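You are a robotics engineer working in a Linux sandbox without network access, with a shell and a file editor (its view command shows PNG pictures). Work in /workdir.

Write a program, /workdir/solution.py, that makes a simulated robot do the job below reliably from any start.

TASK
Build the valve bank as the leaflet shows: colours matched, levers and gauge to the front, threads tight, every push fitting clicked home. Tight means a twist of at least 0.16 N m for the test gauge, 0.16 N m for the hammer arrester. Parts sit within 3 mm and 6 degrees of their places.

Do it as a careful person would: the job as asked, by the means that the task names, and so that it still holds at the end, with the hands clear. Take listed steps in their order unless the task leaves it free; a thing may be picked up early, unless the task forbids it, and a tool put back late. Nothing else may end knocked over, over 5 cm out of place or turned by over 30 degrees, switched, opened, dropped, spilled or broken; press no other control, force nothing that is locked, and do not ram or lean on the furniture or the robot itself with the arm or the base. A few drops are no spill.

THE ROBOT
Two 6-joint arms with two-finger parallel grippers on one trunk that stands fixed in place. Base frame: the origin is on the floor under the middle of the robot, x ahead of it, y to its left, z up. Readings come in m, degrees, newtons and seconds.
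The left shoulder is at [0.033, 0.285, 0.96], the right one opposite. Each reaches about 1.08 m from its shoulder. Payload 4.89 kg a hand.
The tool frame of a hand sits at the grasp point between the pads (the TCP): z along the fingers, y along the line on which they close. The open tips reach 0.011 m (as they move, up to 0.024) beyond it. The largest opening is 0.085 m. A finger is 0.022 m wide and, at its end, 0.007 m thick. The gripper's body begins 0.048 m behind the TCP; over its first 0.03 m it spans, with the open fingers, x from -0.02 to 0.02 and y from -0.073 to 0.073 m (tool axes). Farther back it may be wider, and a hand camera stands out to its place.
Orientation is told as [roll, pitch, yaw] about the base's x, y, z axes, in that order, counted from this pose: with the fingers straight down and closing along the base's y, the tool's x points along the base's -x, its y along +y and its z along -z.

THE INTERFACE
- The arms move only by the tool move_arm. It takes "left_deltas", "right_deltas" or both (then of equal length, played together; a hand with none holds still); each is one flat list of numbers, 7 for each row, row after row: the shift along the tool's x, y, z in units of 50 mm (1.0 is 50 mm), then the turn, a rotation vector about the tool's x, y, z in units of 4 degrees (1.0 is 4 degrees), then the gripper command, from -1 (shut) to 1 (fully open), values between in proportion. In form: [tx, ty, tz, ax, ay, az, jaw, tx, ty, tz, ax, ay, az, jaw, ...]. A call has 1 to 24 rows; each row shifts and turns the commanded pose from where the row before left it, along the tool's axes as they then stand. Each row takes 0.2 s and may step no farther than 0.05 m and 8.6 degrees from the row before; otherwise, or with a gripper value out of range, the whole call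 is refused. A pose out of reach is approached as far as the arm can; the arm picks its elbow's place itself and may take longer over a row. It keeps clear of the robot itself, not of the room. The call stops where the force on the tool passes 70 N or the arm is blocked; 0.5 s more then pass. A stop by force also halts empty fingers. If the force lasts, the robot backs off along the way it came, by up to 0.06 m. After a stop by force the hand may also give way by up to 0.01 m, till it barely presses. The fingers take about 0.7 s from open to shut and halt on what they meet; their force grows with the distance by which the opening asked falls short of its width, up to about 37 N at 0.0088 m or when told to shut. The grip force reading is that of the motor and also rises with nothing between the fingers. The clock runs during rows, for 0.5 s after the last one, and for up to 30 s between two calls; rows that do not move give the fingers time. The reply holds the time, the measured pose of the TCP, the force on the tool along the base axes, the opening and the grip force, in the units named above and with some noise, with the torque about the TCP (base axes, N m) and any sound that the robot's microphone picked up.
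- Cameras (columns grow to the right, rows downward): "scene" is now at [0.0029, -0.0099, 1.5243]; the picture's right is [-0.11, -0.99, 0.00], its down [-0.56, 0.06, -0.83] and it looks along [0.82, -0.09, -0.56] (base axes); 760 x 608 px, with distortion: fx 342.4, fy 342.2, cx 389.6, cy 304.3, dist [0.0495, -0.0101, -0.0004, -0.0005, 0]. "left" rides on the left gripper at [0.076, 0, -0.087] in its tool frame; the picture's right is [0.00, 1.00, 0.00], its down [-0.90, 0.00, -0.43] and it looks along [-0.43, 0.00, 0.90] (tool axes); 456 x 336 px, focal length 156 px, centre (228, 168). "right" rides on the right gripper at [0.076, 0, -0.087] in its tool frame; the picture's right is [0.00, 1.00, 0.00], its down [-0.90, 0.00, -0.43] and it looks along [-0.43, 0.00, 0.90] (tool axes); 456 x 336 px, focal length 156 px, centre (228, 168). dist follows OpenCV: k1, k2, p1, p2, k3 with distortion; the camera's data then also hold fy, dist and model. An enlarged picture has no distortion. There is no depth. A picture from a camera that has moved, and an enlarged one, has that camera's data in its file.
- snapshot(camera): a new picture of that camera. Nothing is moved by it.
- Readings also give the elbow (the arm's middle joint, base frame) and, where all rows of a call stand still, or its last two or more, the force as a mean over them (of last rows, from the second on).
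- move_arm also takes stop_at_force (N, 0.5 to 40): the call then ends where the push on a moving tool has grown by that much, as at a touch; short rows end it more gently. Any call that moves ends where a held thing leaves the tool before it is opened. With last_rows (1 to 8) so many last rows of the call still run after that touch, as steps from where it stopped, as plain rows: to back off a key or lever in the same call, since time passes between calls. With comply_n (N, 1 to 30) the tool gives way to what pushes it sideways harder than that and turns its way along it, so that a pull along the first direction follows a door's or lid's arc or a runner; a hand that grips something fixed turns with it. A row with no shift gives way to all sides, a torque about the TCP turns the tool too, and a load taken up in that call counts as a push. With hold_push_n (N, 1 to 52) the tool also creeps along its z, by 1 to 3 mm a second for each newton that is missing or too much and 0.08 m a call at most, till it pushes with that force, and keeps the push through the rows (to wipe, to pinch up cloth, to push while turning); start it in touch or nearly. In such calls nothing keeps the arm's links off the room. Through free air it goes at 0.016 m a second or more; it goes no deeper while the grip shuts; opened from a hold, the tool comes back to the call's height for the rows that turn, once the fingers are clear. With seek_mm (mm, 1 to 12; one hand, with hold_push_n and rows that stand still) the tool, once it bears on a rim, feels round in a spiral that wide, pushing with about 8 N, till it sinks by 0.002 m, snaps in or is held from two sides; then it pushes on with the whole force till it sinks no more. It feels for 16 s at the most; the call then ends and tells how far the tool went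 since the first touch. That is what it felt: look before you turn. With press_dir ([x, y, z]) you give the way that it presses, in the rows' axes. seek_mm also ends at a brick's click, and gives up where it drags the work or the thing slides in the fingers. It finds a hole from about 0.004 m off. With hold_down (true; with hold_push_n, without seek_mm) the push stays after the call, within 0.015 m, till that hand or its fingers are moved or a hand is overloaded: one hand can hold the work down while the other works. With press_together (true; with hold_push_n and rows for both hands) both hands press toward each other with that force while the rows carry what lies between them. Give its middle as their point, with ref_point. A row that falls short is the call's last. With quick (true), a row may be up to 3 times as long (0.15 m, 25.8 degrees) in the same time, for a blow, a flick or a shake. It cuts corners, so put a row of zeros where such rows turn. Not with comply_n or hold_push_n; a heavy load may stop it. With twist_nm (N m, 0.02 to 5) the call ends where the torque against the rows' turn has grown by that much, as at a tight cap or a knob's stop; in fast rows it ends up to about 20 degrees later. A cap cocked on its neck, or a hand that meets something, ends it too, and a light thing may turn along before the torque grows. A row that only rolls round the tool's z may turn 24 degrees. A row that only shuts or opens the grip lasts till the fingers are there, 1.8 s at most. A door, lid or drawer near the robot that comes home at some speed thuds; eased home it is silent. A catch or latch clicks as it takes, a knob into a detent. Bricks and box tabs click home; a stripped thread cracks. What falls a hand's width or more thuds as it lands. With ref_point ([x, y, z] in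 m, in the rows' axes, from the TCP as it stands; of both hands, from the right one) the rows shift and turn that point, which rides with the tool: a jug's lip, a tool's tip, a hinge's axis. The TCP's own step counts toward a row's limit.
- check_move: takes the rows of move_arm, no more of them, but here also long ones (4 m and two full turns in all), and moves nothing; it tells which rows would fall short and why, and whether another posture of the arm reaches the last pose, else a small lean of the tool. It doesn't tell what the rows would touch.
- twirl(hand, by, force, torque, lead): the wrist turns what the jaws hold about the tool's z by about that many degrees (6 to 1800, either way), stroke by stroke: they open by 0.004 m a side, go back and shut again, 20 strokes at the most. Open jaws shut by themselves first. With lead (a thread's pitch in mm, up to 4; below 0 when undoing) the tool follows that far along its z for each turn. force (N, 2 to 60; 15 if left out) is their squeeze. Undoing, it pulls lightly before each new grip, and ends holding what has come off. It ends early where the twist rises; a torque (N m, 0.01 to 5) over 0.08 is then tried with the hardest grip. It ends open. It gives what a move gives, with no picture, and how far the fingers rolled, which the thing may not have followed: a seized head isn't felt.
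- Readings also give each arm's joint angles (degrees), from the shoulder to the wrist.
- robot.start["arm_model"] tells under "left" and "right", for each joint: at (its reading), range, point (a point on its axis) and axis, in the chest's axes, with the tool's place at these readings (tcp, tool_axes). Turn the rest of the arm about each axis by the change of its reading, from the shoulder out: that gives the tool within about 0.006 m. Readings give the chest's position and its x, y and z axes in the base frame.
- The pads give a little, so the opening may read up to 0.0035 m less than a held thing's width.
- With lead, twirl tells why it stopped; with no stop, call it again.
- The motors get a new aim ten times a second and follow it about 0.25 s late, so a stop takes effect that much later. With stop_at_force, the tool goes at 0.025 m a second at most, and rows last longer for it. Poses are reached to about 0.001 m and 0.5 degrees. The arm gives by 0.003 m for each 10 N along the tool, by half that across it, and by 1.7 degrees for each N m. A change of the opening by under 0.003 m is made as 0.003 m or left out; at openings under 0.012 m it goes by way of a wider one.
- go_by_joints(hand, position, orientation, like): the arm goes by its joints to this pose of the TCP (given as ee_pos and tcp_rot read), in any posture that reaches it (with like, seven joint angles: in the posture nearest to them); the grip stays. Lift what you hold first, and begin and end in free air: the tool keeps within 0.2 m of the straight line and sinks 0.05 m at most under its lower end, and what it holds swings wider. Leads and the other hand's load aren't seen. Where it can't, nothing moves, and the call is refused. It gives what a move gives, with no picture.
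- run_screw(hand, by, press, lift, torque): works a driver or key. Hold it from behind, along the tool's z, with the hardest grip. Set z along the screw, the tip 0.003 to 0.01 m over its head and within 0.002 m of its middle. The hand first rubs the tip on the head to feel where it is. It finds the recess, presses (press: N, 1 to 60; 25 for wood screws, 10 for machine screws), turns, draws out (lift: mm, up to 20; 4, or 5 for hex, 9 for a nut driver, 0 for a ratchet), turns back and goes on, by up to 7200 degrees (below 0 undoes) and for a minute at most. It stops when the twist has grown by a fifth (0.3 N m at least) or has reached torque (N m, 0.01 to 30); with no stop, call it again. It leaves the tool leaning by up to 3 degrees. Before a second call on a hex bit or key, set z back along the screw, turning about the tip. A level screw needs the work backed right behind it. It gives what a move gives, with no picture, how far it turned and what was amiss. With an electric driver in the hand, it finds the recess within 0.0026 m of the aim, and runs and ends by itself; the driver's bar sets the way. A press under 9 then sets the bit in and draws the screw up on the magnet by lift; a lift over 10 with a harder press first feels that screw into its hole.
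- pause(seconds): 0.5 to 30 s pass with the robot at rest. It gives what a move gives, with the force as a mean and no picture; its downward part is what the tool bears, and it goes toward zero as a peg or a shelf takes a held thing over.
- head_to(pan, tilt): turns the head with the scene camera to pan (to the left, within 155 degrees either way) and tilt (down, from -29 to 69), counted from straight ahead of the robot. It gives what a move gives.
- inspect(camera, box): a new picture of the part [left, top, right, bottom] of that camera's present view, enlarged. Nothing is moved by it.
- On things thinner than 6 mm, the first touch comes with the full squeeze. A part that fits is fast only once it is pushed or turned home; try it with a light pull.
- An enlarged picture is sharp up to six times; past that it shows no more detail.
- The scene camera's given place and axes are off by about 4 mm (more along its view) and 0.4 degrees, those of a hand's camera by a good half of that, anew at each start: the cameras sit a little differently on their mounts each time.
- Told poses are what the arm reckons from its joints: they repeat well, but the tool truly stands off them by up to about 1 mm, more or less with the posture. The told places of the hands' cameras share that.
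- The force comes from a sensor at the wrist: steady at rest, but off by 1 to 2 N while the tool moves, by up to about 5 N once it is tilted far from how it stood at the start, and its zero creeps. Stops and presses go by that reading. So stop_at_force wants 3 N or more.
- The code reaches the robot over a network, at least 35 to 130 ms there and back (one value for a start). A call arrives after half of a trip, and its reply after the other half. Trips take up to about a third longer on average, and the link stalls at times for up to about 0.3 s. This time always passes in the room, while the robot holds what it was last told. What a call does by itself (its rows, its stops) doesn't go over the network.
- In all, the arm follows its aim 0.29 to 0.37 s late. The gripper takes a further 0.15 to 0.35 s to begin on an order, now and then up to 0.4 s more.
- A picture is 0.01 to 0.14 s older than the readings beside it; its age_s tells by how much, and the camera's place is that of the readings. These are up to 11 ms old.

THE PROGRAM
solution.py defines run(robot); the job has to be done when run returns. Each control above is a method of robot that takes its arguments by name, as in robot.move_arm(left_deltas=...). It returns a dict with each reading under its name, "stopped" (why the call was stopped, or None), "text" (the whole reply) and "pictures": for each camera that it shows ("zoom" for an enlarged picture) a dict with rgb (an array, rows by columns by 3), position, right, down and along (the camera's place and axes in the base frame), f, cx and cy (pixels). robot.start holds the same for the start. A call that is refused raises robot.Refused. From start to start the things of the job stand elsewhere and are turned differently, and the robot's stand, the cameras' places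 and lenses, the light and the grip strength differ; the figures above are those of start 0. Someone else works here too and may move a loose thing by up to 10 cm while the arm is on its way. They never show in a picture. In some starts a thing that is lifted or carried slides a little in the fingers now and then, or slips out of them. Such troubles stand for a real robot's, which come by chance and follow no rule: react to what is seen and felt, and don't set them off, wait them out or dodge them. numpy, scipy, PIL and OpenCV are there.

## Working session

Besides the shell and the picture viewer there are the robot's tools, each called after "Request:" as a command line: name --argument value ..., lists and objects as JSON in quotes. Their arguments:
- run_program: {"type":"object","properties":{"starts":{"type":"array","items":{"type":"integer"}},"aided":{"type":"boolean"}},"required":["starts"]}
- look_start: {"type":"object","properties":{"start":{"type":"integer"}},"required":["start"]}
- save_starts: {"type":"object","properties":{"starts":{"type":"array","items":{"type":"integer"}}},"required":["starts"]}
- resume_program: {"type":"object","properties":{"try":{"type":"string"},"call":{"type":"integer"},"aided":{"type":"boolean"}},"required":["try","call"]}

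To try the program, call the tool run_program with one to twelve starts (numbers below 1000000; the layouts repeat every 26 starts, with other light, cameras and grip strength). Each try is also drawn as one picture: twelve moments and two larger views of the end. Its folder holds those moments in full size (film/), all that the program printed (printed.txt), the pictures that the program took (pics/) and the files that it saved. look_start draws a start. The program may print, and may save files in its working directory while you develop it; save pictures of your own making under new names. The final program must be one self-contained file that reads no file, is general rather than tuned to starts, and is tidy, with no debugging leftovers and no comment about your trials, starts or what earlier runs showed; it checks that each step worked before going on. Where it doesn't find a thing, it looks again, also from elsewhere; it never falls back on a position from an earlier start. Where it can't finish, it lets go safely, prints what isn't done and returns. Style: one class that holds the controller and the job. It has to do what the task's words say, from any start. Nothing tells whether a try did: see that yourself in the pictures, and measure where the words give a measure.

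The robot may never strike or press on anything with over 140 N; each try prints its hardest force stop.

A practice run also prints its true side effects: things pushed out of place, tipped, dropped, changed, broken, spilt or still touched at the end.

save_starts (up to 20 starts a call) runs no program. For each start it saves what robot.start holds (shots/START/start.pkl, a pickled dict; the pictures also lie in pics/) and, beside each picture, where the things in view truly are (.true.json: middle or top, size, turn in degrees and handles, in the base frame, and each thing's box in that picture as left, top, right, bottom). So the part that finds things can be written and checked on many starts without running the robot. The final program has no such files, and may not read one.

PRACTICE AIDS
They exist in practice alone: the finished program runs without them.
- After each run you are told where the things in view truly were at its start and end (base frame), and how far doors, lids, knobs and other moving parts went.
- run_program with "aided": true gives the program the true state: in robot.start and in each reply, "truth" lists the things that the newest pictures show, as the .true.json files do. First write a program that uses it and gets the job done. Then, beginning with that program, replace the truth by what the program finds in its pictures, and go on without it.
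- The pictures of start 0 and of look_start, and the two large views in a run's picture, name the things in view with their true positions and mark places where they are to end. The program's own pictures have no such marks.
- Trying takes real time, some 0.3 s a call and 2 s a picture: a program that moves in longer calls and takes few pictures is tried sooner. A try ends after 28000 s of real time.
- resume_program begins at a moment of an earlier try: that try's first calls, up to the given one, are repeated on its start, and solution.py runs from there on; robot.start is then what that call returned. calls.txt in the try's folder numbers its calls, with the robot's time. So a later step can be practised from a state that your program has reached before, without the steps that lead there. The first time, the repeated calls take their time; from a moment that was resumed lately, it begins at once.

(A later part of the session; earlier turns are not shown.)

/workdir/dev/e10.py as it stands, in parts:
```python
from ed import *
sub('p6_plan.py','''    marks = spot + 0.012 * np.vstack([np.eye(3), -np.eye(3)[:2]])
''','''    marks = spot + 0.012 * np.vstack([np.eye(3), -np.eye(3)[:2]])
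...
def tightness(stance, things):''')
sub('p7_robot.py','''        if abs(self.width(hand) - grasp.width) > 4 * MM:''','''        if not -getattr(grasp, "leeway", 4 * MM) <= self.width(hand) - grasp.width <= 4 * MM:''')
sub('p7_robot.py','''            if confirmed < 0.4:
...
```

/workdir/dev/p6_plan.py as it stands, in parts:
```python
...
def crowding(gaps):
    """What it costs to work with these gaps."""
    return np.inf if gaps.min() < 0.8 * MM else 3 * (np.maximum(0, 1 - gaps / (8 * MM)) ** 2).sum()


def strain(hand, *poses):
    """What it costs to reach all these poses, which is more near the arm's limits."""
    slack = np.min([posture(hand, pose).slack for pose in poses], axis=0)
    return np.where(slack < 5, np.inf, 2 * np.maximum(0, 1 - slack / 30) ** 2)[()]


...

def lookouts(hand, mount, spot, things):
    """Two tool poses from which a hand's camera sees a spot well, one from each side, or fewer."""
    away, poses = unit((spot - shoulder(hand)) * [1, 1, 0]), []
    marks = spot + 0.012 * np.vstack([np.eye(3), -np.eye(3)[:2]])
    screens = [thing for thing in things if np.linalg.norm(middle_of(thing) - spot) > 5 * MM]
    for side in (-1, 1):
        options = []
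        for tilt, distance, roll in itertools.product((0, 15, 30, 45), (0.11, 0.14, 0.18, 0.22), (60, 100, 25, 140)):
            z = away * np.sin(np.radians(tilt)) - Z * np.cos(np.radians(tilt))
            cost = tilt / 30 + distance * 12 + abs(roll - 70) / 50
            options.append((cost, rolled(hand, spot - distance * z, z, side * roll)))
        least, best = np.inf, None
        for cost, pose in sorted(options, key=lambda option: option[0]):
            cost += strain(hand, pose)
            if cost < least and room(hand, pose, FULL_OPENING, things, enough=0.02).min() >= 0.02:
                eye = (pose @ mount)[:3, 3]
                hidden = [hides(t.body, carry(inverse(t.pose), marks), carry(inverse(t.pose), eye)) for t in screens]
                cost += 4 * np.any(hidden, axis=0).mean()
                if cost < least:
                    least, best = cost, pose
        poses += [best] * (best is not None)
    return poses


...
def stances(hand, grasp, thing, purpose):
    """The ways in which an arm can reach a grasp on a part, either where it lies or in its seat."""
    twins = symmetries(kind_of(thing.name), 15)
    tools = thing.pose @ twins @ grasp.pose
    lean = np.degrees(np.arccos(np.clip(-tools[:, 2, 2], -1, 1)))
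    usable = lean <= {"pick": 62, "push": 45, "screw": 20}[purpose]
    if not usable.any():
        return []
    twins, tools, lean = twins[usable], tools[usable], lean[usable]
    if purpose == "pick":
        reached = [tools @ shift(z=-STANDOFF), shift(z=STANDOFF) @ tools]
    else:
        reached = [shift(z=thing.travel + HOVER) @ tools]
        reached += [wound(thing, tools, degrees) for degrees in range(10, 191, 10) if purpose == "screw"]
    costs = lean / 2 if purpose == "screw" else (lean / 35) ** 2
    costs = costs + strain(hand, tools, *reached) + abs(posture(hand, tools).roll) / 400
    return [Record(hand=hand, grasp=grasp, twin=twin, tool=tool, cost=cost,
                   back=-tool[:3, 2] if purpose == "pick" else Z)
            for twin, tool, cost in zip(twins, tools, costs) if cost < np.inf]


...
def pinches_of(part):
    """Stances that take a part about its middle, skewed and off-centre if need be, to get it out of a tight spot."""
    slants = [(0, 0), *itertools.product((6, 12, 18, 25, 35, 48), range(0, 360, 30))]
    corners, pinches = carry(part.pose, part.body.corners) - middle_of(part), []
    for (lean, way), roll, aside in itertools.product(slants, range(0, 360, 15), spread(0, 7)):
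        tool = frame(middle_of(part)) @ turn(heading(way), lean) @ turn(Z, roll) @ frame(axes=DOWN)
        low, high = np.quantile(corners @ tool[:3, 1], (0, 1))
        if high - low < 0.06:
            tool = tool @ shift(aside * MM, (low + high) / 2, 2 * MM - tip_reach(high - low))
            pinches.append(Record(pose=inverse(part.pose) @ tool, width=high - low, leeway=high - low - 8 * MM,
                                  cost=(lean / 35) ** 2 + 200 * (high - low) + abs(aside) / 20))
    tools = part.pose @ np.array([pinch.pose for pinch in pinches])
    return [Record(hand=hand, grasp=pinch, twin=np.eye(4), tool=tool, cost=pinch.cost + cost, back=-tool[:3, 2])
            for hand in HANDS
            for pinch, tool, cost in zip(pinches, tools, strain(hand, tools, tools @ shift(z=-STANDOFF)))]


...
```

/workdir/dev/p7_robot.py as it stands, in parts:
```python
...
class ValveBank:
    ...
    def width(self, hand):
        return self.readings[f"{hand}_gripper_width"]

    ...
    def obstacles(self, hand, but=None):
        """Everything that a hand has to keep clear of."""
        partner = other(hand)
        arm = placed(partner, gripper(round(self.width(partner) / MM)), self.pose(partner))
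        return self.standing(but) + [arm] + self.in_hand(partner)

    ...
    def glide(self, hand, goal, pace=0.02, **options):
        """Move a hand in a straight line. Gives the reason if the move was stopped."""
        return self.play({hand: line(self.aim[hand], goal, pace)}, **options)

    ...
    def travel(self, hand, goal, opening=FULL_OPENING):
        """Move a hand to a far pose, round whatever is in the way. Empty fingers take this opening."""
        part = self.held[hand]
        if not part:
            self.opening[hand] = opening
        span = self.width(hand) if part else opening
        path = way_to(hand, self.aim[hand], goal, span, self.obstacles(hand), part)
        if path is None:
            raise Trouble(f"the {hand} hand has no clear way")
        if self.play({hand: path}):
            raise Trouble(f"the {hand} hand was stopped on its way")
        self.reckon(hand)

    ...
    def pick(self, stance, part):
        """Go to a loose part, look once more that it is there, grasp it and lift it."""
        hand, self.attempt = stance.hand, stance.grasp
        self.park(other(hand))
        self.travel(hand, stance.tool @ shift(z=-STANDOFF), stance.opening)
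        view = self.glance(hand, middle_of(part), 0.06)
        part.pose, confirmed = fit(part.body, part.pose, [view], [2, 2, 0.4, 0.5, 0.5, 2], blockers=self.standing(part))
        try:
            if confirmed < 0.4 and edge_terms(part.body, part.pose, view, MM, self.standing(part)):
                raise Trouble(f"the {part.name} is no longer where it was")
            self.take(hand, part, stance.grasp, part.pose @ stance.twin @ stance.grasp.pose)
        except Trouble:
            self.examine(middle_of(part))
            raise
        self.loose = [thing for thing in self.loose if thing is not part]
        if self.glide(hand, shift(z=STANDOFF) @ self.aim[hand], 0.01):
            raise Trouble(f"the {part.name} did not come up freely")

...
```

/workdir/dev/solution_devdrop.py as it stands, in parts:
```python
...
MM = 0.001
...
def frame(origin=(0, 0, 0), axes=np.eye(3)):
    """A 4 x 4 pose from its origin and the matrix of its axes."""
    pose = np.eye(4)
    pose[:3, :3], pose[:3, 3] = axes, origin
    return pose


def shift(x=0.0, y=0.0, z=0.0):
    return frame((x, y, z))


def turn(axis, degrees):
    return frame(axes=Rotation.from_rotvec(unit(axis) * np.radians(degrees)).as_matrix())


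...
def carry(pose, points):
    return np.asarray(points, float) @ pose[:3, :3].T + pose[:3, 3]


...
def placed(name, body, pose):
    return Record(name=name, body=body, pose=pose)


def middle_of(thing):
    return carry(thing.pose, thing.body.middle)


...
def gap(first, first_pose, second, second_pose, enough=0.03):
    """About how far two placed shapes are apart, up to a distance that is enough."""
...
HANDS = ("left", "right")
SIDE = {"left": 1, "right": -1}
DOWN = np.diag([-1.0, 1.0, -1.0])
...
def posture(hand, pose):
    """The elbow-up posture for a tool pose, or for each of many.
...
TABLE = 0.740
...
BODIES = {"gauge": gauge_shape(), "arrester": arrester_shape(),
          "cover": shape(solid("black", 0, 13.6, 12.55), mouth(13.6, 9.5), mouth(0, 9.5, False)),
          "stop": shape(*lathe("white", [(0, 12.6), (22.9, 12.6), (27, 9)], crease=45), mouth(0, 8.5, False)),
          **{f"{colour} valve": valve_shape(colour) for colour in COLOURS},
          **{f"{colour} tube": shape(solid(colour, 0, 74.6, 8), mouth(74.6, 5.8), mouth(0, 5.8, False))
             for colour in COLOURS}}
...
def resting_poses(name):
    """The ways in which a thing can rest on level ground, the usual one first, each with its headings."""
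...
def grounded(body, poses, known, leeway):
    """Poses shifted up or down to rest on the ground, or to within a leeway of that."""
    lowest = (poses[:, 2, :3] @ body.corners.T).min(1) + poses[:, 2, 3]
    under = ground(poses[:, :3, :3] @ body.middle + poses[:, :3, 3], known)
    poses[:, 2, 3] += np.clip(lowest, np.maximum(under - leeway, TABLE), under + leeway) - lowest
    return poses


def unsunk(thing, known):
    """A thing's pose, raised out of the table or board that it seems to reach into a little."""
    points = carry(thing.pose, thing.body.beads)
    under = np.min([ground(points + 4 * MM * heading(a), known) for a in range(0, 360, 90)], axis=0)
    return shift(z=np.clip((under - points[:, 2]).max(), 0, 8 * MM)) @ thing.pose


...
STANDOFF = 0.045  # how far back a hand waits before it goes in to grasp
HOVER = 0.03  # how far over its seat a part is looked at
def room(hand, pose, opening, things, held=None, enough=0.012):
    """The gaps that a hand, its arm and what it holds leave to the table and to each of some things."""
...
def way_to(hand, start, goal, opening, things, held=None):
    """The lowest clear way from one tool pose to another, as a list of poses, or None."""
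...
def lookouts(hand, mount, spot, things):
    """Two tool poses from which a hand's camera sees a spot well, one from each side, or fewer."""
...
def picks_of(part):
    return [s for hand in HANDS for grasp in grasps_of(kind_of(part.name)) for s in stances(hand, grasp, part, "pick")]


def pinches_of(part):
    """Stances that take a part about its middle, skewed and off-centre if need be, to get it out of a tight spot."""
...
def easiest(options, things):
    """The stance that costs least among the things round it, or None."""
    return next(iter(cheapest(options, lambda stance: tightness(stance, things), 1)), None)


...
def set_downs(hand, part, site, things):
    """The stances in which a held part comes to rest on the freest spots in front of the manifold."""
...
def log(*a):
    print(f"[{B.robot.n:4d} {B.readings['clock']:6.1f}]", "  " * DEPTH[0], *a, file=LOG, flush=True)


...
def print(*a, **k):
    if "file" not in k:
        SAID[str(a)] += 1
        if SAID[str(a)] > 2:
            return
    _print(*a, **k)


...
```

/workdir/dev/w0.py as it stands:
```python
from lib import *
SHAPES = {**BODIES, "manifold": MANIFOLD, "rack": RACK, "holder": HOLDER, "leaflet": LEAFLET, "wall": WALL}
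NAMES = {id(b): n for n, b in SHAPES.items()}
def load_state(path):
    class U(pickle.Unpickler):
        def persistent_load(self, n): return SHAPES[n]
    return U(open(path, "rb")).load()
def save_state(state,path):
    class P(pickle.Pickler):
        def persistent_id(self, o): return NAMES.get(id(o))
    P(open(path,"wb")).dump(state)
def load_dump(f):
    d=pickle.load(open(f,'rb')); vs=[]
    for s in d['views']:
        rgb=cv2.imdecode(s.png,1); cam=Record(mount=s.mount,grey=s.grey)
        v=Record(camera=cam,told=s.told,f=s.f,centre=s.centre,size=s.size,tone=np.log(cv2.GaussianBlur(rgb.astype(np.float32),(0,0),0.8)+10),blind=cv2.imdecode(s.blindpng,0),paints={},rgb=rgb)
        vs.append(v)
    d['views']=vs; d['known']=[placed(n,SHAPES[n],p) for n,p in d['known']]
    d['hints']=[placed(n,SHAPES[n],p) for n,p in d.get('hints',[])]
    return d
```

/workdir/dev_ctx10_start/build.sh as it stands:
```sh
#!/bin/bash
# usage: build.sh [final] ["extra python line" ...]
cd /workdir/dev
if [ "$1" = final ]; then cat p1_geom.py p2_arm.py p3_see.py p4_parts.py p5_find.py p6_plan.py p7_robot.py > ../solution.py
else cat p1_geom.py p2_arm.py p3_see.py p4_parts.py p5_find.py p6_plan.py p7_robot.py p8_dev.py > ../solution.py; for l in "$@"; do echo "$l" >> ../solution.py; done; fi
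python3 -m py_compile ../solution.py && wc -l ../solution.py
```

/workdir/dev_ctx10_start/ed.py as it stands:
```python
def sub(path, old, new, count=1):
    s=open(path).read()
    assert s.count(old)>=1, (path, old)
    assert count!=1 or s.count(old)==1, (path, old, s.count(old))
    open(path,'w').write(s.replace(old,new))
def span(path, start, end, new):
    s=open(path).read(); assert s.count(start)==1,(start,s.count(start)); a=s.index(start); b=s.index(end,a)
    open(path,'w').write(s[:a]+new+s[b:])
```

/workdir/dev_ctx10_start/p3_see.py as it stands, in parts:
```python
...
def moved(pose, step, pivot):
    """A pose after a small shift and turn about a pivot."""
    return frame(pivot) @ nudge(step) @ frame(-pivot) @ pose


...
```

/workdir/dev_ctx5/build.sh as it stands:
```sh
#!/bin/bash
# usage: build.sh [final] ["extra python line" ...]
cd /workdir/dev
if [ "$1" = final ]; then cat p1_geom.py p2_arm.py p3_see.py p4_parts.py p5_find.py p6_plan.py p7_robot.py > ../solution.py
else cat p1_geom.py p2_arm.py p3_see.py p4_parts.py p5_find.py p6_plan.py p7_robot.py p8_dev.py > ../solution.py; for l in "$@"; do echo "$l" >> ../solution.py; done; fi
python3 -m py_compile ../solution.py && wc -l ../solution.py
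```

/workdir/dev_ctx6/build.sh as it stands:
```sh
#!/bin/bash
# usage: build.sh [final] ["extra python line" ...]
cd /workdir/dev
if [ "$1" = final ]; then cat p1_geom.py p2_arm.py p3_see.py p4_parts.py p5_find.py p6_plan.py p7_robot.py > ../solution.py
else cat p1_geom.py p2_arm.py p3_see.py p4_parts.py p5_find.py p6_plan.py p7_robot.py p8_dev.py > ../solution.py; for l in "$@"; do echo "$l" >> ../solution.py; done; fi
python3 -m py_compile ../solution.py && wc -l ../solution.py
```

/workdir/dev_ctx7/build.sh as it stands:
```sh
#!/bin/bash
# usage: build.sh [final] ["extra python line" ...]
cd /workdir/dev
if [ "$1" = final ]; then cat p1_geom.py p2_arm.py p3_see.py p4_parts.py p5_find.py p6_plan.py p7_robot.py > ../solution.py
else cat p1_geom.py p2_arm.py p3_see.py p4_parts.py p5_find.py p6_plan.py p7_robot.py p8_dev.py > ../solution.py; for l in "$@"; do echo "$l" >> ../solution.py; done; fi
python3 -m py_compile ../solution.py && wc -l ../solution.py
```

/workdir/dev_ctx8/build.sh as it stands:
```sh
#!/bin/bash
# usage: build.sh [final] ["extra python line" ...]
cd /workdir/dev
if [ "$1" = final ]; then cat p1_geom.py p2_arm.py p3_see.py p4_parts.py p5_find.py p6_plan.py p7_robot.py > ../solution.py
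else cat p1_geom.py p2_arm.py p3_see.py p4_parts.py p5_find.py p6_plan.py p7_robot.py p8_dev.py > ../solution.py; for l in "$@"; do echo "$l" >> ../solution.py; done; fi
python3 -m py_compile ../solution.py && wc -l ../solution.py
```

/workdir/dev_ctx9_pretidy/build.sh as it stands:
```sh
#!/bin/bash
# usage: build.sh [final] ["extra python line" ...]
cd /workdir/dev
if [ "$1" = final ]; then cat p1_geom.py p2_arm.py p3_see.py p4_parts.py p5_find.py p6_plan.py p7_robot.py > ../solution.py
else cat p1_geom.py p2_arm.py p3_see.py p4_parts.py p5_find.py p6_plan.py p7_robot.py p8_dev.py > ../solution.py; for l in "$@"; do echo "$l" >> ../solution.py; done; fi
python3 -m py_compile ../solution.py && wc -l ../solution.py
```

```bash
cd /workdir/dev; cat > w10.py <<'E'
from w0 import *
import time
st=load_state(sys.argv[1]); name=sys.argv[2]; rng=np.random.default_rng(int(sys.argv[3])); N=int(sys.argv[4]); xs=eval(sys.argv[5])
site=st['site']; body=BODIES[name]
seats=[s for step in st['steps'] for s in step]
things=st['fixtures']+(seats[:-1] if name=='stop' else seats[:-5])
tally=Counter()
for k in range(N):
    while True:
        rests=resting_poses(name); rest,hs=rests[rng.choice([0,len(rests)-1,len(rests)-1,1])]
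        x,y,h=rng.uniform(*xs),rng.uniform(-0.21,0.21),rng.uniform(0,360)
        pose=grounded(body,np.array([frame(carry(site,(x,y,0)))@turn(Z,h)@frame(-carry(rest,body.middle))@rest]),things,0)[0]
        part=placed(name,body,pose); part.pose=pose=unsunk(part,things)
        if min(gap(t.body,t.pose,body,pose) for t in things)>-0.3*MM: break
    t=time.time()
    s=easiest(picks_of(part),things); how='pick'
    if s is None: s=easiest(pinches_of(part),things); how='pinch'
    res=[how]
    if s is None: res=['nograsp']
    else:
        look=lookouts(s.hand,st['cameras'][s.hand].place,middle_of(part),things+[part])
        a=look[0] if look else frame((0.45, 0.41 * SIDE[s.hand], 1.3), DOWN)
        if len(look)<2: res.append('nolook')
        if way_to(s.hand,a,s.tool@shift(z=-STANDOFF),s.opening,things+[part]) is None: res.append('noin')
        held=Record(name=name,body=body,grasp=Record(pose=s.grasp.pose,width=s.grasp.width,cost=0))
        lift=getattr(s,'lift',Z)
        g=min(room(s.hand,frame(lift*u)@s.tool,s.grasp.width,things,held)[1:].min() for u in np.arange(0.005,0.046,0.005))
        g2=min(room(s.hand,frame(s.back*u)@s.tool,s.grasp.width,things,held)[1:].min() for u in np.arange(0.005,0.046,0.005))
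        if g<-0.5*MM: res.append('liftbump')
        if g2<-0.5*MM: res.append('backbump')
        start=frame(lift*STANDOFF)@s.tool
        d=easiest(set_downs(s.hand,held,site,things),things)
        if d is None: res.append('nodown')
        elif way_to(s.hand,start,shift(z=HOVER)@d.tool,s.grasp.width,things,held) is None: res.append('noout')
    tally[' '.join(res)]+=1
    if res!=['pick']: print(k,round(x*1000),round(y*1000),pose[:3,2].round(1),res,s and (s.hand,s.tool[:3,2].round(2).tolist(),round(s.grasp.width*1000),round(g*1000,1),round(g2*1000,1)),round(time.time()-t))
print(tally)
E
(timeout 560 ./py w10.py /workdir/data/st184/0692.pkl stop 0 50 "(0.022,0.06)" > /tmp/a.txt &
timeout 560 ./py w10.py /workdir/data/st184/0692.pkl cover 1 50 "(0.022,0.06)" > /tmp/b.txt; wait); cat /tmp/a.txt /tmp/b.txt
```

```text
0 32 -193 [ 0.  0. -1.] ['pinch'] ('right', [-0.18, 0.1, -0.98], 27, np.float64(3.9), np.float64(5.0)) 3
3 29 153 [-0. -0. -1.] ['pinch'] ('left', [-0.21, 0.0, -0.98], 25, np.float64(2.2), np.float64(3.9)) 5
4 33 -32 [1.  0.2 0. ] ['pinch', 'liftbump'] ('left', [-0.1, -0.18, -0.98], 29, np.float64(-1.0), np.float64(1.3)) 22
7 47 79 [-0.8  0.6  0. ] ['pick', 'noout'] ('left', [-0.17, -0.2, -0.97], 25, np.float64(2.1), np.float64(2.6)) 11
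8 27 93 [-1.  -0.2  0. ] ['pinch', 'liftbump'] ('left', [-0.15, -0.27, -0.95], 28, np.float64(-0.9), np.float64(0.4)) 15
10 36 30 [-0.4  0.9  0. ] ['pinch', 'noin', 'noout'] ('left', [-0.18, -0.1, -0.98], 34, np.float64(4.8), np.float64(4.8)) 29
11 35 -46 [ 0.8 -0.6  0. ] ['pinch', 'noin', 'noout'] ('left', [-0.15, -0.27, -0.95], 28, np.float64(3.2), np.float64(4.5)) 24
12 31 52 [0.9 0.5 0. ] ['pinch', 'noin', 'liftbump', 'noout'] ('left', [-0.27, -0.15, -0.95], 30, np.float64(-0.6), np.float64(1.0)) 21
13 52 -109 [ 0.7 -0.7  0. ] ['pinch', 'noin', 'noout'] ('left', [-0.0, -0.21, -0.98], 26, np.float64(4.0), np.float64(4.3)) 15
15 37 -127 [0.8 0.5 0. ] ['pinch'] ('right', [0.0, 0.0, -1.0], 33, np.float64(-0.1), np.float64(-0.1)) 13
16 33 72 [0.3 1.  0. ] ['pinch'] ('left', [-0.05, 0.09, -0.99], 32, np.float64(3.1), np.float64(2.3)) 16
17 58 -57 [0.8 0.6 0. ] ['pinch', 'noin', 'noout'] ('left', [-0.05, -0.09, -0.99], 28, np.float64(7.9), np.float64(7.7)) 9
18 57 -25 [ 1.  -0.3  0. ] ['pinch'] ('left', [-0.05, -0.09, -0.99], 30, np.float64(6.9), np.float64(7.0)) 15
19 58 -17 [ 0. -1.  0.] ['pinch'] ('left', [-0.05, -0.09, -0.99], 31, np.float64(6.8), np.float64(9.1)) 8
20 50 89 [0. 0. 1.] ['pick', 'noout'] ('left', [-0.22, -0.16, -0.96], 25, np.float64(3.0), np.float64(4.0)) 6
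25 50 48 [1.  0.2 0. ] ['pinch', 'noout'] ('left', [-0.18, -0.1, -0.98], 27, np.float64(1.7), np.float64(2.0)) 7
27 35 -29 [ 1.  -0.2  0. ] ['pinch'] ('left', [-0.1, -0.18, -0.98], 30, np.float64(1.4), np.float64(1.7)) 19
28 31 -158 [0. 0. 1.] ['pinch'] ('right', [-0.15, 0.27, -0.95], 31, np.float64(3.2), np.float64(3.8)) 14
29 33 -37 [0. 0. 1.] ['pinch', 'noin', 'noout'] ('left', [-0.09, 0.05, -0.99], 27, np.float64(1.3), np.float64(2.1)) 24
31 38 139 [1.  0.1 0. ] ['pick', 'noin', 'noout'] ('left', [-0.26, -0.02, -0.97], 25, np.float64(3.5), np.float64(4.6)) 7
32 36 -177 [-0. -0. -1.] ['pinch'] ('right', [-0.1, 0.18, -0.98], 29, np.float64(5.1), np.float64(5.0)) 5
33 55 -185 [-0.7  0.7  0. ] ['pinch'] ('right', [-0.1, 0.18, -0.98], 26, np.float64(4.9), np.float64(6.7)) 2
34 34 -97 [ 0.7 -0.8  0. ] ['pinch'] ('right', [-0.1, 0.18, -0.98], 34, np.float64(2.2), np.float64(2.9)) 18
35 41 -65 [ 1. -0.  0.] ['pinch', 'noin', 'noout'] ('left', [-0.09, -0.05, -0.99], 26, np.float64(3.0), np.float64(2.2)) 14
36 34 -133 [ 0. -0. -1.] ['pinch', 'noout'] ('right', [-0.09, 0.05, -0.99], 26, np.float64(1.0), np.float64(2.2)) 11
38 37 172 [0. 0. 1.] ['pick', 'noout'] ('left', [-0.27, -0.03, -0.96], 25, np.float64(4.5), np.float64(4.6)) 2
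39 29 11 [-1.  -0.1  0. ] ['pinch', 'noout'] ('left', [-0.09, 0.05, -0.99], 28, np.float64(1.4), np.float64(1.4)) 20
41 34 -131 [0. 0. 1.] ['pick', 'noin', 'noout'] ('right', [-0.14, 0.03, -0.99], 25, np.float64(2.2), np.float64(2.8)) 5
42 44 43 [ 1.  -0.2  0. ] ['pinch', 'noin', 'noout'] ('left', [-0.18, -0.1, -0.98], 30, np.float64(4.9), np.float64(4.8)) 14
47 52 -8 [ 0.4 -0.9  0. ] ['pinch', 'noin'] ('left', [-0.05, -0.09, -0.99], 30, np.float64(5.9), np.float64(6.1)) 8
48 54 -50 [-0.5  0.9  0. ] ['pinch'] ('left', [-0.0, 0.0, -1.0], 28, np.float64(6.8), np.float64(6.8)) 5
Counter({'pick': 19, 'pinch': 12, 'pinch noin noout': 7, 'pick noout': 3, 'pinch noout': 3, 'pinch liftbump': 2, 'pick noin noout': 2, 'pinch noin liftbump noout': 1, 'pinch noin': 1})
1 34 -32 [ 0.5 -0.9  0. ] ['pinch'] ('left', [-0.1, -0.18, -0.98], 24, np.float64(3.6), np.float64(4.7)) 16
3 39 -154 [0. 0. 1.] ['pick', 'noin'] ('right', [-0.11, 0.08, -0.99], 25, np.float64(0.8), np.float64(2.3)) 4
4 30 -100 [ 0. -1.  0.] ['pinch'] ('right', [-0.1, 0.18, -0.98], 18, np.float64(4.0), np.float64(4.9)) 4
8 24 12 [-1.   0.3  0. ] ['pinch'] ('left', [-0.15, -0.27, -0.95], 28, np.float64(0.5), np.float64(1.6)) 21
9 24 59 [ 0.6 -0.8  0. ] ['pinch', 'liftbump', 'backbump'] ('left', [-0.1, -0.0, -0.99], 26, np.float64(-2.9), np.float64(-1.9)) 16
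11 48 121 [0.4 0.9 0. ] ['pinch', 'noout'] ('left', [-0.18, 0.1, -0.98], 16, np.float64(3.8), np.float64(4.7)) 4
12 52 -130 [0.9 0.5 0. ] ['pick', 'noin', 'noout'] ('right', [-0.13, 0.23, -0.97], 25, np.float64(2.3), np.float64(3.2)) 10
15 54 -92 [0.2 1.  0. ] ['pinch'] ('right', [0.0, 0.21, -0.98], 18, np.float64(5.0), np.float64(5.6)) 3
16 46 128 [ 1.  -0.2  0. ] ['pick', 'noin', 'noout'] ('left', [-0.25, 0.06, -0.97], 25, np.float64(3.7), np.float64(4.6)) 4
18 31 113 [0.2 1.  0. ] ['pick', 'noin', 'noout'] ('left', [-0.25, 0.06, -0.97], 14, np.float64(0.3), np.float64(1.6)) 5
19 38 -166 [0. 0. 1.] ['pick', 'noin', 'noout'] ('right', [-0.12, -0.08, -0.99], 25, np.float64(1.6), np.float64(1.6)) 4
21 55 55 [ 0.4 -0.9  0. ] ['pinch'] ('left', [-0.09, -0.05, -0.99], 17, np.float64(6.8), np.float64(7.3)) 2
23 31 -102 [0.9 0.4 0. ] ['pinch'] ('right', [-0.1, 0.18, -0.98], 28, np.float64(5.0), np.float64(4.9)) 13
26 36 -22 [-0.7  0.7  0. ] ['pinch'] ('left', [-0.1, -0.18, -0.98], 27, np.float64(5.0), np.float64(4.0)) 13
27 30 -91 [0. 0. 1.] ['pinch', 'noin', 'nodown'] ('right', [-0.1, 0.18, -0.98], 27, np.float64(3.9), np.float64(4.3)) 20
28 34 32 [0. 0. 1.] ['pinch', 'noin', 'nodown'] ('left', [-0.18, -0.1, -0.98], 27, np.float64(4.9), np.float64(4.8)) 21
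30 57 80 [-1. -0.  0.] ['pinch'] ('left', [-0.09, -0.05, -0.99], 24, np.float64(7.5), np.float64(7.9)) 5
32 50 -131 [-0.8  0.6  0. ] ['pinch'] ('right', [-0.1, 0.18, -0.98], 19, np.float64(5.0), np.float64(5.0)) 4
34 46 81 [-1.  -0.1  0. ] ['pinch'] ('left', [-0.1, 0.0, -0.99], 28, np.float64(3.8), np.float64(4.3)) 7
35 34 -44 [ 0.9 -0.4  0. ] ['pinch', 'noin', 'noout'] ('left', [-0.05, 0.09, -0.99], 28, np.float64(4.4), np.float64(4.1)) 20
37 23 -3 [ 1.  -0.2  0. ] ['pinch'] ('left', [-0.1, 0.0, -0.99], 27, np.float64(0.5), np.float64(1.2)) 18
38 33 104 [-0.9  0.4  0. ] ['pinch'] ('left', [-0.18, -0.1, -0.98], 26, np.float64(4.9), np.float64(4.7)) 9
40 60 -100 [0. 0. 1.] ['pick', 'noin', 'noout'] ('right', [0.0, 0.0, -1.0], 25, np.float64(2.3), np.float64(2.3)) 5
43 43 -47 [ 0.3 -1.   0. ] ['pinch'] ('left', [0.0, 0.0, -1.0], 14, np.float64(2.3), np.float64(2.3)) 5
44 55 98 [-0.8 -0.6  0. ] ['pick', 'noout'] ('left', [-0.21, -0.15, -0.97], 25, np.float64(8.9), np.float64(8.8)) 5
45 33 119 [-0.  1.  0.] ['pick', 'noout'] ('left', [-0.26, -0.0, -0.97], 14, np.float64(1.0), np.float64(2.1)) 5
46 59 17 [ 0.1 -1.   0. ] ['pinch', 'noin', 'noout'] ('left', [-0.05, 0.09, -0.99], 17, np.float64(7.1), np.float64(7.3)) 6
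47 42 47 [0. 0. 1.] ['pick', 'noin', 'noout'] ('left', [-0.25, -0.13, -0.96], 25, np.float64(4.2), np.float64(4.7)) 7
48 48 30 [0.5 0.8 0. ] ['pinch'] ('left', [-0.09, -0.05, -0.99], 19, np.float64(3.8), np.float64(3.8)) 4
Counter({'pick': 21, 'pinch': 14, 'pick noin noout': 6, 'pinch noin nodown': 2, 'pinch noin noout': 2, 'pick noout': 2, 'pick noin': 1, 'pinch liftbump backbump': 1, 'pinch noout': 1})
```

```bash
cd /workdir/dev; grep -n "def moved" -A6 p3_see.py; cat > /tmp/e.py <<'E'
from ed import *
sub('p6_plan.py','''def lookouts(hand, mount, spot, things):''','''def winding_way(hand, start, goal, opening, things, held=None):
    """A way that climbs out from between things step by step, crosses over them and comes down likewise, or None."""
    def cost(pose):
        return crowding(room(hand, pose, opening, things, held)) + strain(hand, pose)

    sides = np.array([0 * X, X, -X, Y, -Y])
    steps = [[*(0.015 * Z + 4 * MM * aside), *(np.radians(4) * axis)] for aside in sides for axis in sides]
    leaving, arriving = [start], [goal]
    for climb in (leaving, arriving):
        while climb[-1][2, 3] < TABLE + 0.22:
            climb.append(min((moved(climb[-1], step, climb[-1][:3, 3]) for step in steps), key=cost))
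            if cost(climb[-1]) == np.inf:
                return None
    across = way_to(hand, leaving[-1], arriving[-1], opening, things, held)
    return across and leaving + leaving[-1:] + across + arriving[::-1] + [goal]


def lookouts(hand, mount, spot, things):''')
sub('p6_plan.py','''    return [Record(hand=hand, grasp=pinch, twin=np.eye(4), tool=tool, cost=pinch.cost + cost, back=-tool[:3, 2])
            for hand in HANDS
''','''    return [Record(hand=hand, grasp=pinch, twin=np.eye(4), tool=tool, cost=pinch.cost + cost,
                   back=-tool[:3, 2], lift=-tool[:3, 2])
            for hand in HANDS
''')
sub('p6_plan.py','''                   back=-tool[:3, 2] if purpose == "pick" else Z)''','''                   back=-tool[:3, 2] if purpose == "pick" else Z, lift=Z)''')
sub('p7_robot.py','''        if self.glide(hand, shift(z=STANDOFF) @ self.aim[hand], 0.01):''','''        if self.glide(hand, frame(STANDOFF * stance.lift) @ self.aim[hand], 0.01):''')
sub('p7_robot.py','''        span = self.width(hand) if part else opening
        path = way_to(hand, self.aim[hand], goal, span, self.obstacles(hand), part)
''','''        journey = hand, self.aim[hand], goal, self.width(hand) if part else opening, self.obstacles(hand), part
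        path = way_to(*journey) or winding_way(*journey)
''')
E
./py /tmp/e.py
python3 - <<'E'
s=open('/workdir/dev/w10.py').read()
s=s.replace("tally=Counter()","""tally=Counter()
_w=way_to
def way(*a):
    p=_w(*a)
    if p is None:
        p=winding_way(*a)
        if p is not None:
            res.append('wind')
            G=[room(a[0],q,a[3],a[4],a[5] if len(a)>5 else None).min() for q in p]
            notes.append((round(min(G)*1000,1),round(posture(a[0],np.array(p)).slack.min()),len(p)))
    return p
""").replace("if way_to(","if way(").replace("elif way_to(","elif way(").replace("    t=time.time()\n","    t=time.time(); notes=[]\n")
s=s.replace("if res!=['pick']: print(k,round(x*1000),round(y*1000),pose[:3,2].round(1),res,s and (s.hand,s.tool[:3,2].round(2).tolist(),round(s.grasp.width*1000),round(g*1000,1),round(g2*1000,1)),round(time.time()-t))",
"if len(res)>1: print(k,round(x*1000),round(y*1000),pose[:3,2].round(1),*res,[tuple(map(float,n)) for n in notes],round(time.time()-t),flush=True)")
open('/workdir/dev/w10.py','w').write(s)
E
(timeout 570 ./py w10.py /workdir/data/st184/0692.pkl stop 0 45 "(0.022,0.06)" > /tmp/a.txt &
timeout 570 ./py w10.py /workdir/data/st184/0692.pkl cover 1 48 "(0.022,0.06)" > /tmp/b.txt; wait); cat /tmp/a.txt /tmp/b.txt
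```

```text
115:def moved(pose, step, pivot):
116-    """A pose after a small shift and turn about a pivot."""
117-    return frame(pivot) @ nudge(step) @ frame(-pivot) @ pose
118-
119-
120-def fit(body, pose, views, play, reaches=(3, 2, 1.3, 0.8, 0.6), blockers=()):
121-    """Move a shape till its outline lies on the views' edges. Play is how far it may be expected to move:
0 32 -193 [ 0.  0. -1.] pinch wind [(9.2, 21.0, 42.0)] 5
7 47 79 [-0.8  0.6  0. ] pick wind [(8.5, 26.0, 70.0)] 13
10 36 30 [-0.4  0.9  0. ] pinch wind wind [(9.2, 14.0, 46.0), (8.2, 14.0, 69.0)] 33
11 35 -46 [ 0.8 -0.6  0. ] pinch wind wind [(0.9, 12.0, 55.0), (8.9, 12.0, 49.0)] 30
12 31 52 [0.9 0.5 0. ] pinch wind wind [(9.7, 8.0, 24.0), (9.7, 8.0, 50.0)] 24
13 52 -109 [ 0.7 -0.7  0. ] pinch wind wind [(4.8, 17.0, 50.0), (4.8, 17.0, 49.0)] 18
17 58 -57 [0.8 0.6 0. ] pinch wind wind [(7.6, 13.0, 29.0), (7.6, 13.0, 49.0)] 11
20 50 89 [0. 0. 1.] pick wind [(7.1, 22.0, 50.0)] 7
25 50 48 [1.  0.2 0. ] pinch wind [(12.0, 14.0, 52.0)] 10
28 31 -158 [0. 0. 1.] pinch wind [(9.9, 26.0, 42.0)] 15
29 33 -37 [0. 0. 1.] pinch wind wind [(3.8, 9.0, 29.0), (3.8, 9.0, 41.0)] 26
31 38 139 [1.  0.1 0. ] pick wind wind [(12.0, 20.0, 36.0), (7.7, 26.0, 53.0)] 9
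35 41 -65 [ 1. -0.  0.] pinch wind wind [(3.6, 14.0, 33.0), (3.6, 14.0, 52.0)] 16
36 34 -133 [ 0. -0. -1.] pinch wind [(8.0, 16.0, 43.0)] 13
38 37 172 [0. 0. 1.] pick wind [(10.6, 26.0, 46.0)] 3
41 34 -131 [0. 0. 1.] pick wind wind [(6.1, 5.0, 36.0), (3.5, 11.0, 43.0)] 7
42 44 43 [ 1.  -0.2  0. ] pinch wind wind [(9.5, 14.0, 46.0), (10.2, 14.0, 52.0)] 16
Counter({'pick': 16, 'pinch': 12, 'pinch wind wind': 8, 'pinch wind': 4, 'pick wind': 3, 'pick wind wind': 2})
3 39 -154 [0. 0. 1.] pick wind [(5.1, 20.0, 33.0)] 5
9 24 59 [ 0.6 -0.8  0. ] pinch liftbump backbump [] 17
11 48 121 [0.4 0.9 0. ] pinch wind [(8.8, 18.0, 44.0)] 5
12 52 -130 [0.9 0.5 0. ] pick wind wind [(12.0, 10.0, 51.0), (12.0, 10.0, 50.0)] 11
16 46 128 [ 1.  -0.2  0. ] pick wind wind [(12.0, 11.0, 34.0), (9.3, 19.0, 45.0)] 6
18 31 113 [0.2 1.  0. ] pick wind wind [(4.7, 15.0, 24.0), (4.5, 21.0, 44.0)] 7
19 38 -166 [0. 0. 1.] pick wind wind [(7.4, 8.0, 24.0), (3.3, 14.0, 43.0)] 6
27 30 -91 [0. 0. 1.] pinch wind nodown [(5.5, 16.0, 31.0)] 22
28 34 32 [0. 0. 1.] pinch wind nodown [(9.5, 14.0, 46.0)] 23
35 34 -44 [ 0.9 -0.4  0. ] pinch wind wind [(3.6, 10.0, 37.0), (7.0, 10.0, 43.0)] 20
40 60 -100 [0. 0. 1.] pick wind wind [(6.4, 6.0, 26.0), (6.4, 6.0, 44.0)] 6
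44 55 98 [-0.8 -0.6  0. ] pick wind [(11.7, 22.0, 53.0)] 5
45 33 119 [-0.  1.  0.] pick wind [(4.7, 24.0, 47.0)] 5
46 59 17 [ 0.1 -1.   0. ] pinch wind wind [(8.0, 17.0, 30.0), (8.0, 17.0, 46.0)] 8
47 42 47 [0. 0. 1.] pick wind wind [(7.9, 8.0, 28.0), (5.5, 16.0, 48.0)] 9
Counter({'pick': 20, 'pinch': 13, 'pick wind wind': 6, 'pick wind': 3, 'pinch wind nodown': 2, 'pinch wind wind': 2, 'pinch liftbump backbump': 1, 'pinch wind': 1})
```

```bash
cd /workdir/dev; ./build.sh "$(cat xdrop.txt)" 'RESUME="/workdir/data/st184/0692.pkl"' 'SEED,TRIALS,XS,HIGH=1,8,(0.026,0.045),0.0'
```

```text
2444 ../solution.py
```

Request:
resume_program --try "040_start184" --call 692

```text
start 184: the program ran to its end; ended at 1365 s after 41 calls; force stops 0; side effects: mf stop2 is still touched; picture: runs/043_start184/film.png
truly, at the start (base frame, m): collet cover middle [0.705, -0.173, 0.747], turned -89.0 degrees; collet cover middle [0.772, -0.394, 0.747], turned -29.0 degrees; collet cover middle [0.75, -0.261, 0.747], turned -43.0 degrees; collet cover middle [0.748, -0.189, 0.747], turned -172.0 degrees; red handled valve middle [0.888, 0.421, 0.782], turned -82.0 degrees; red line tube middle [0.809, 0.511, 0.791], turned -82.0 degrees; end stop middle [0.924, -0.135, 0.753], turned -125.0 degrees; blue handled valve middle [0.749, 0.401, 0.782], turned -82.0 degrees; blue line tube middle [0.948, 0.531, 0.791], turned -82.0 degrees; end stop middle [0.964, -0.187, 0.753], turned 28.0 degrees; green handled valve middle [0.957, 0.432, 0.782], turned -82.0 degrees; green line tube middle [0.74, 0.501, 0.791], turned -82.0 degrees; end stop middle [0.942, 0.041, 0.753], turned -100.0 degrees; yellow handled valve middle [0.818, 0.411, 0.782], turned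 -82.0 degrees; yellow line tube middle [0.878, 0.521, 0.791], turned -82.0 degrees; end stop middle [0.708, -0.452, 0.753], turned -36.0 degrees
truly, at the end (base frame, m): collet cover middle [0.821, 0.0, 0.857], turned -66.0 degrees; collet cover middle [0.82, 0.18, 0.857], turned 45.0 degrees; collet cover middle [0.82, 0.06, 0.857], turned 3.0 degrees; collet cover middle [0.82, 0.12, 0.857], turned -179.0 degrees; red handled valve middle [0.815, 0.18, 0.822], turned -90.0 degrees; red line tube middle [0.82, 0.18, 0.87], turned -119.0 degrees; end stop middle [0.82, 0.12, 0.903], turned -98.0 degrees; blue handled valve middle [0.815, 0.12, 0.822], turned -90.0 degrees; blue line tube middle [0.82, 0.12, 0.87], turned -106.0 degrees; end stop middle [0.82, 0.18, 0.903], turned 54.0 degrees; green handled valve middle [0.815, 0.06, 0.822], turned -90.0 degrees; green line tube middle [0.82, 0.06, 0.87], turned -113.0 degrees; end stop middle [0.693, 0.082, 0.797], turned -102.0 degrees; yellow handled valve middle [0.815, 0.0, 0.822], turned -90.0 degrees; end stop middle [0.82, 0.0, 0.903], turned 109.0 degrees; test gauge middle [0.82, 0.252, 0.822], turned -90.0 degrees
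0 692 ['[27, -3, 16] z[-0.3, 1.0, 0.0]'] ['pinch', 'pick']
Traceback (most recent call last):
  File "solution.py", line 2372, in run
    return EXPERIMENT(B)
  File "solution.py", line 2422, in EXPERIMENT
    B.travel(hand, st.tool @ shift(z=-STANDOFF))
                   ^^^^^^^
AttributeError: 'NoneType' object has no attribute 'tool'

calls 733 clock 1365.1 real 147
```

```bash
cd /workdir/dev; python3 - <<'E'
s=open('xdrop.txt').read()
a=s.index("        x, y, high = rng.uniform"); b=s.index('        log("DROP"')
body=s[a:b]
s=s[:a]+"        st = None\n        while st is None:\n"+"".join("    "+l+"\n" for l in body.splitlines()).replace("np.arange(0.2 if high else 0.03, 0.3, 0.015)","np.arange(0.2, 0.24, 0.015) if high else np.arange(0.02, 0.07, 0.015)").replace("> 0.004","> 0.002")+s[b:]
open('xdrop.txt','w').write(s)
E
./build.sh "$(cat xdrop.txt)" 'RESUME="/workdir/data/st184/0692.pkl"' 'SEED,TRIALS,XS,HIGH=2,8,(0.026,0.045),0.0'
```

```text
2446 ../solution.py
```

Request:
resume_program --try "040_start184" --call 692

```text
start 184: the program ran to its end; ended at 3291 s after 815 calls; force stops 0; side effects: none; picture: runs/044_start184/film.png
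truly, at the start (base frame, m): collet cover middle [0.705, -0.173, 0.747], turned -89.0 degrees; collet cover middle [0.772, -0.394, 0.747], turned -29.0 degrees; collet cover middle [0.75, -0.261, 0.747], turned -43.0 degrees; collet cover middle [0.748, -0.189, 0.747], turned -172.0 degrees; red handled valve middle [0.888, 0.421, 0.782], turned -82.0 degrees; red line tube middle [0.809, 0.511, 0.791], turned -82.0 degrees; end stop middle [0.924, -0.135, 0.753], turned -125.0 degrees; blue handled valve middle [0.749, 0.401, 0.782], turned -82.0 degrees; blue line tube middle [0.948, 0.531, 0.791], turned -82.0 degrees; end stop middle [0.964, -0.187, 0.753], turned 28.0 degrees; green handled valve middle [0.957, 0.432, 0.782], turned -82.0 degrees; green line tube middle [0.74, 0.501, 0.791], turned -82.0 degrees; end stop middle [0.942, 0.041, 0.753], turned -100.0 degrees; yellow handled valve middle [0.818, 0.411, 0.782], turned -82.0 degrees; yellow line tube middle [0.878, 0.521, 0.791], turned -82.0 degrees; end stop middle [0.708, -0.452, 0.753], turned -36.0 degrees
truly, at the end (base frame, m): collet cover middle [0.821, 0.0, 0.857], turned -66.0 degrees; collet cover middle [0.82, 0.18, 0.857], turned 45.0 degrees; collet cover middle [0.82, 0.06, 0.857], turned 3.0 degrees; collet cover middle [0.82, 0.12, 0.857], turned -179.0 degrees; red handled valve middle [0.815, 0.18, 0.822], turned -90.0 degrees; red line tube middle [0.82, 0.18, 0.87], turned -119.0 degrees; end stop middle [0.82, 0.12, 0.903], turned -98.0 degrees; blue handled valve middle [0.815, 0.12, 0.822], turned -90.0 degrees; blue line tube middle [0.82, 0.12, 0.87], turned -106.0 degrees; end stop middle [0.82, 0.18, 0.903], turned 54.0 degrees; green handled valve middle [0.815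, 0.06, 0.822], turned -90.0 degrees; green line tube middle [0.82, 0.06, 0.87], turned -113.0 degrees; end stop middle [0.849, 0.097, 0.757], turned 105.0 degrees; yellow handled valve middle [0.815, 0.0, 0.822], turned -90.0 degrees; yellow line tube middle [0.82, 0.0, 0.87], turned -120.0 degrees; end stop middle [0.82, 0.0, 0.903], turned 109.0 degrees
0 692 ['[28, -3, 16] z[-0.3, 1.0, 0.0]'] ['pinch', 'pick']
drop at 0.030 -0.116 0.050 -> 1 738 ['[172, -89, 12] z[-1.0, -0.1, -0.0]'] ['pinch', 'pick']
drop at 0.039 -0.102 0.020 -> 2 802 ['[50, -108, 13] z[-1.0, -0.1, -0.0]'] ['pinch', 'pick']
drop at 0.042 -0.001 0.065 -> 3 844 ['[91, 2, 16] z[0.6, -0.5, -0.7]'] ['pick']
drop at 0.032 0.006 0.035 -> FAILED 872 ['the stop was not found', 'the stop was not found', 'the stop was not found', 'the stop was not found', 'the stop was not found', 'the stop was not found', 'the stop was not found', 'the stop was not found']
```

```bash
cd /workdir/dev; cut -c1-200 /workdir/runs/044_start184/log.txt | grep -v register | awk '$0 ~ /DROP/ {n++} n>=4' | head -60; cat w6.py
```

```text
[ 866 1712.7]  DROP 0.03244148211833689 0.00593541102017861 0.035
[ 872 1737.3]  fetch stop@[820, 60, 903]t0
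[ 872 1737.3]    find_missing stop
[ 880 1748.2]      found (0s of 1) [stop@[849, 98, 757]t0 tr0.99]
[ 880 1748.2]      examine [0.849, 0.098, 0.757]
[ 885 1763.9]        found (3s of 1) []
[ 885 1763.9]      examine [0.88, 0.09, 0.76] 0.115
[ 889 1775.8]        found (4s of 1) [stop@[849, 97, 760]t0 tr0.76]
[ 889 1775.8]    examine [0.849, 0.097, 0.76]
[ 894 1791.8]      found (3s of 1) []
[ 894 1791.8]    find_missing stop
[ 901 1799.7]      found (0s of 1) [stop@[853, 98, 757]t0 tr0.85]
[ 901 1799.7]      examine [0.853, 0.098, 0.757]
[ 905 1810.3]        found (3s of 1) [stop@[849, 97, 760]t0 tr0.81]
[ 905 1810.3]    examine [0.849, 0.097, 0.76]
[ 910 1824.2]      found (3s of 1) []
[ 910 1824.2]    find_missing stop
[ 917 1833.6]      found (0s of 1) [stop@[853, 98, 757]t0 tr0.86]
[ 917 1833.6]      examine [0.853, 0.098, 0.757]
[ 921 1844.1]        found (3s of 1) [stop@[849, 97, 759]t0 tr0.80]
[ 921 1844.1]    examine [0.849, 0.097, 0.759]
[ 926 1857.9]      found (3s of 1) []
[ 926 1857.9]    find_missing stop
[ 933 1867.4]      found (0s of 1) [stop@[853, 98, 757]t0 tr0.86]
[ 933 1867.4]      examine [0.853, 0.098, 0.757]
[ 937 1878.0]        found (3s of 1) [stop@[849, 97, 760]t0 tr0.81]
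[ 937 1878.0]    examine [0.849, 0.097, 0.76]
[ 942 1892.2]      found (3s of 1) []
[ 942 1892.2]    TROUBLE the stop was not found
[ 942 1892.2]  fetch stop@[820, 60, 903]t0
[ 942 1892.2]    find_missing stop
[ 949 1902.0]      found (0s of 1) [stop@[849, 98, 757]t0 tr0.99]
[ 949 1902.0]      examine [0.849, 0.098, 0.757]
[ 954 1917.3]        found (3s of 1) []
[ 954 1917.3]      examine [0.88, 0.09, 0.76] 0.115
[ 958 1929.1]        found (5s of 1) [stop@[849, 97, 760]t0 tr0.75]
[ 958 1929.1]    examine [0.849, 0.097, 0.76]
[ 963 1945.7]      found (3s of 1) []
[ 963 1945.7]    find_missing stop
[ 970 1954.3]      found (0s of 1) [stop@[853, 98, 757]t0 tr0.86]
[ 970 1954.3]      examine [0.853, 0.098, 0.757]
[ 974 1965.0]        found (3s of 1) [stop@[849, 97, 760]t0 tr0.82]
[ 974 1965.0]    examine [0.849, 0.097, 0.76]
[ 979 1978.8]      found (3s of 1) []
[ 979 1978.8]    find_missing stop
[ 986 1988.5]      found (0s of 1) [stop@[849, 98, 757]t0 tr0.99]
[ 986 1988.5]      examine [0.849, 0.098, 0.757]
[ 991 2004.0]        found (3s of 1) []
[ 991 2004.0]      examine [0.88, 0.09, 0.76] 0.115
[ 995 2015.6]        found (4s of 1) [stop@[849, 97, 760]t0 tr0.76]
[ 995 2015.6]    examine [0.849, 0.097, 0.76]
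[1000 2031.7]      found (3s of 1) []
[1000 2031.7]    find_missing stop
[1007 2039.7]      found (0s of 1) [stop@[849, 98, 757]t0 tr0.97]
[1007 2039.7]      examine [0.849, 0.098, 0.757]
[1012 2055.2]        found (3s of 1) []
[1012 2055.2]      examine [0.88, 0.09, 0.76] 0.115
[1016 2067.0]        found (4s of 1) [stop@[849, 97, 759]t0 tr0.77]
[1016 2067.0]    examine [0.849, 0.097, 0.759]
[1021 2083.0]      found (3s of 1) []
from w0 import *
import glob
for f in sorted(glob.glob(sys.argv[1])):
    d=load_dump(f)
    if len(d['views'])<2: continue
    t=time.time(); out=find_parts(d['names'],d['views'],d['known'],d['area'],d['hints'],least=0.55)
    print(f[-13:-9],d['area'].mean(0)[:2].round(2),'was',[(n,(carry(p,BODIES[n].middle)*1000).round().astype(int).tolist()) for n,p in d['things']],'now',[(x.name,(middle_of(x)*1000).round().astype(int).tolist(),round(angle(x.pose[:3,2],Z)),round(float(x.trust),2)) for x in out],round(time.time()-t),flush=True)
```

```bash
cd /workdir/dev; python3 - <<'E'
import cv2,numpy as np
D='/workdir/runs/044_start184/dbg/'
ims=[cv2.imread(D+f'{n}_find.jpg') for n in ('0885','0889','0894','0905')]
cv2.imwrite('/workdir/pics/m.png',np.vstack([np.hstack(ims[:2]),np.hstack(ims[2:])]))
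E
./py w6.py '/workdir/runs/044_start184/dbg/0[89][089][0-9]_find.pkl'
```

```text
0885 [0.85 0.1 ] was [] now [('stop', [849, 97, 757], 180, 0.74)] 3
0889 [0.88 0.09] was [('stop', [849, 97, 760])] now [('stop', [849, 97, 760], 0, 0.76)] 4
0894 [0.85 0.1 ] was [] now [('stop', [849, 97, 757], 180, 0.72)] 3
0905 [0.85 0.1 ] was [('stop', [849, 97, 760])] now [('stop', [849, 97, 760], 0, 0.81)] 3
0991 [0.85 0.1 ] was [] now [('stop', [849, 97, 757], 180, 0.71)] 3
0995 [0.88 0.09] was [('stop', [849, 97, 760])] now [('stop', [849, 97, 760], 0, 0.76)] 4
```

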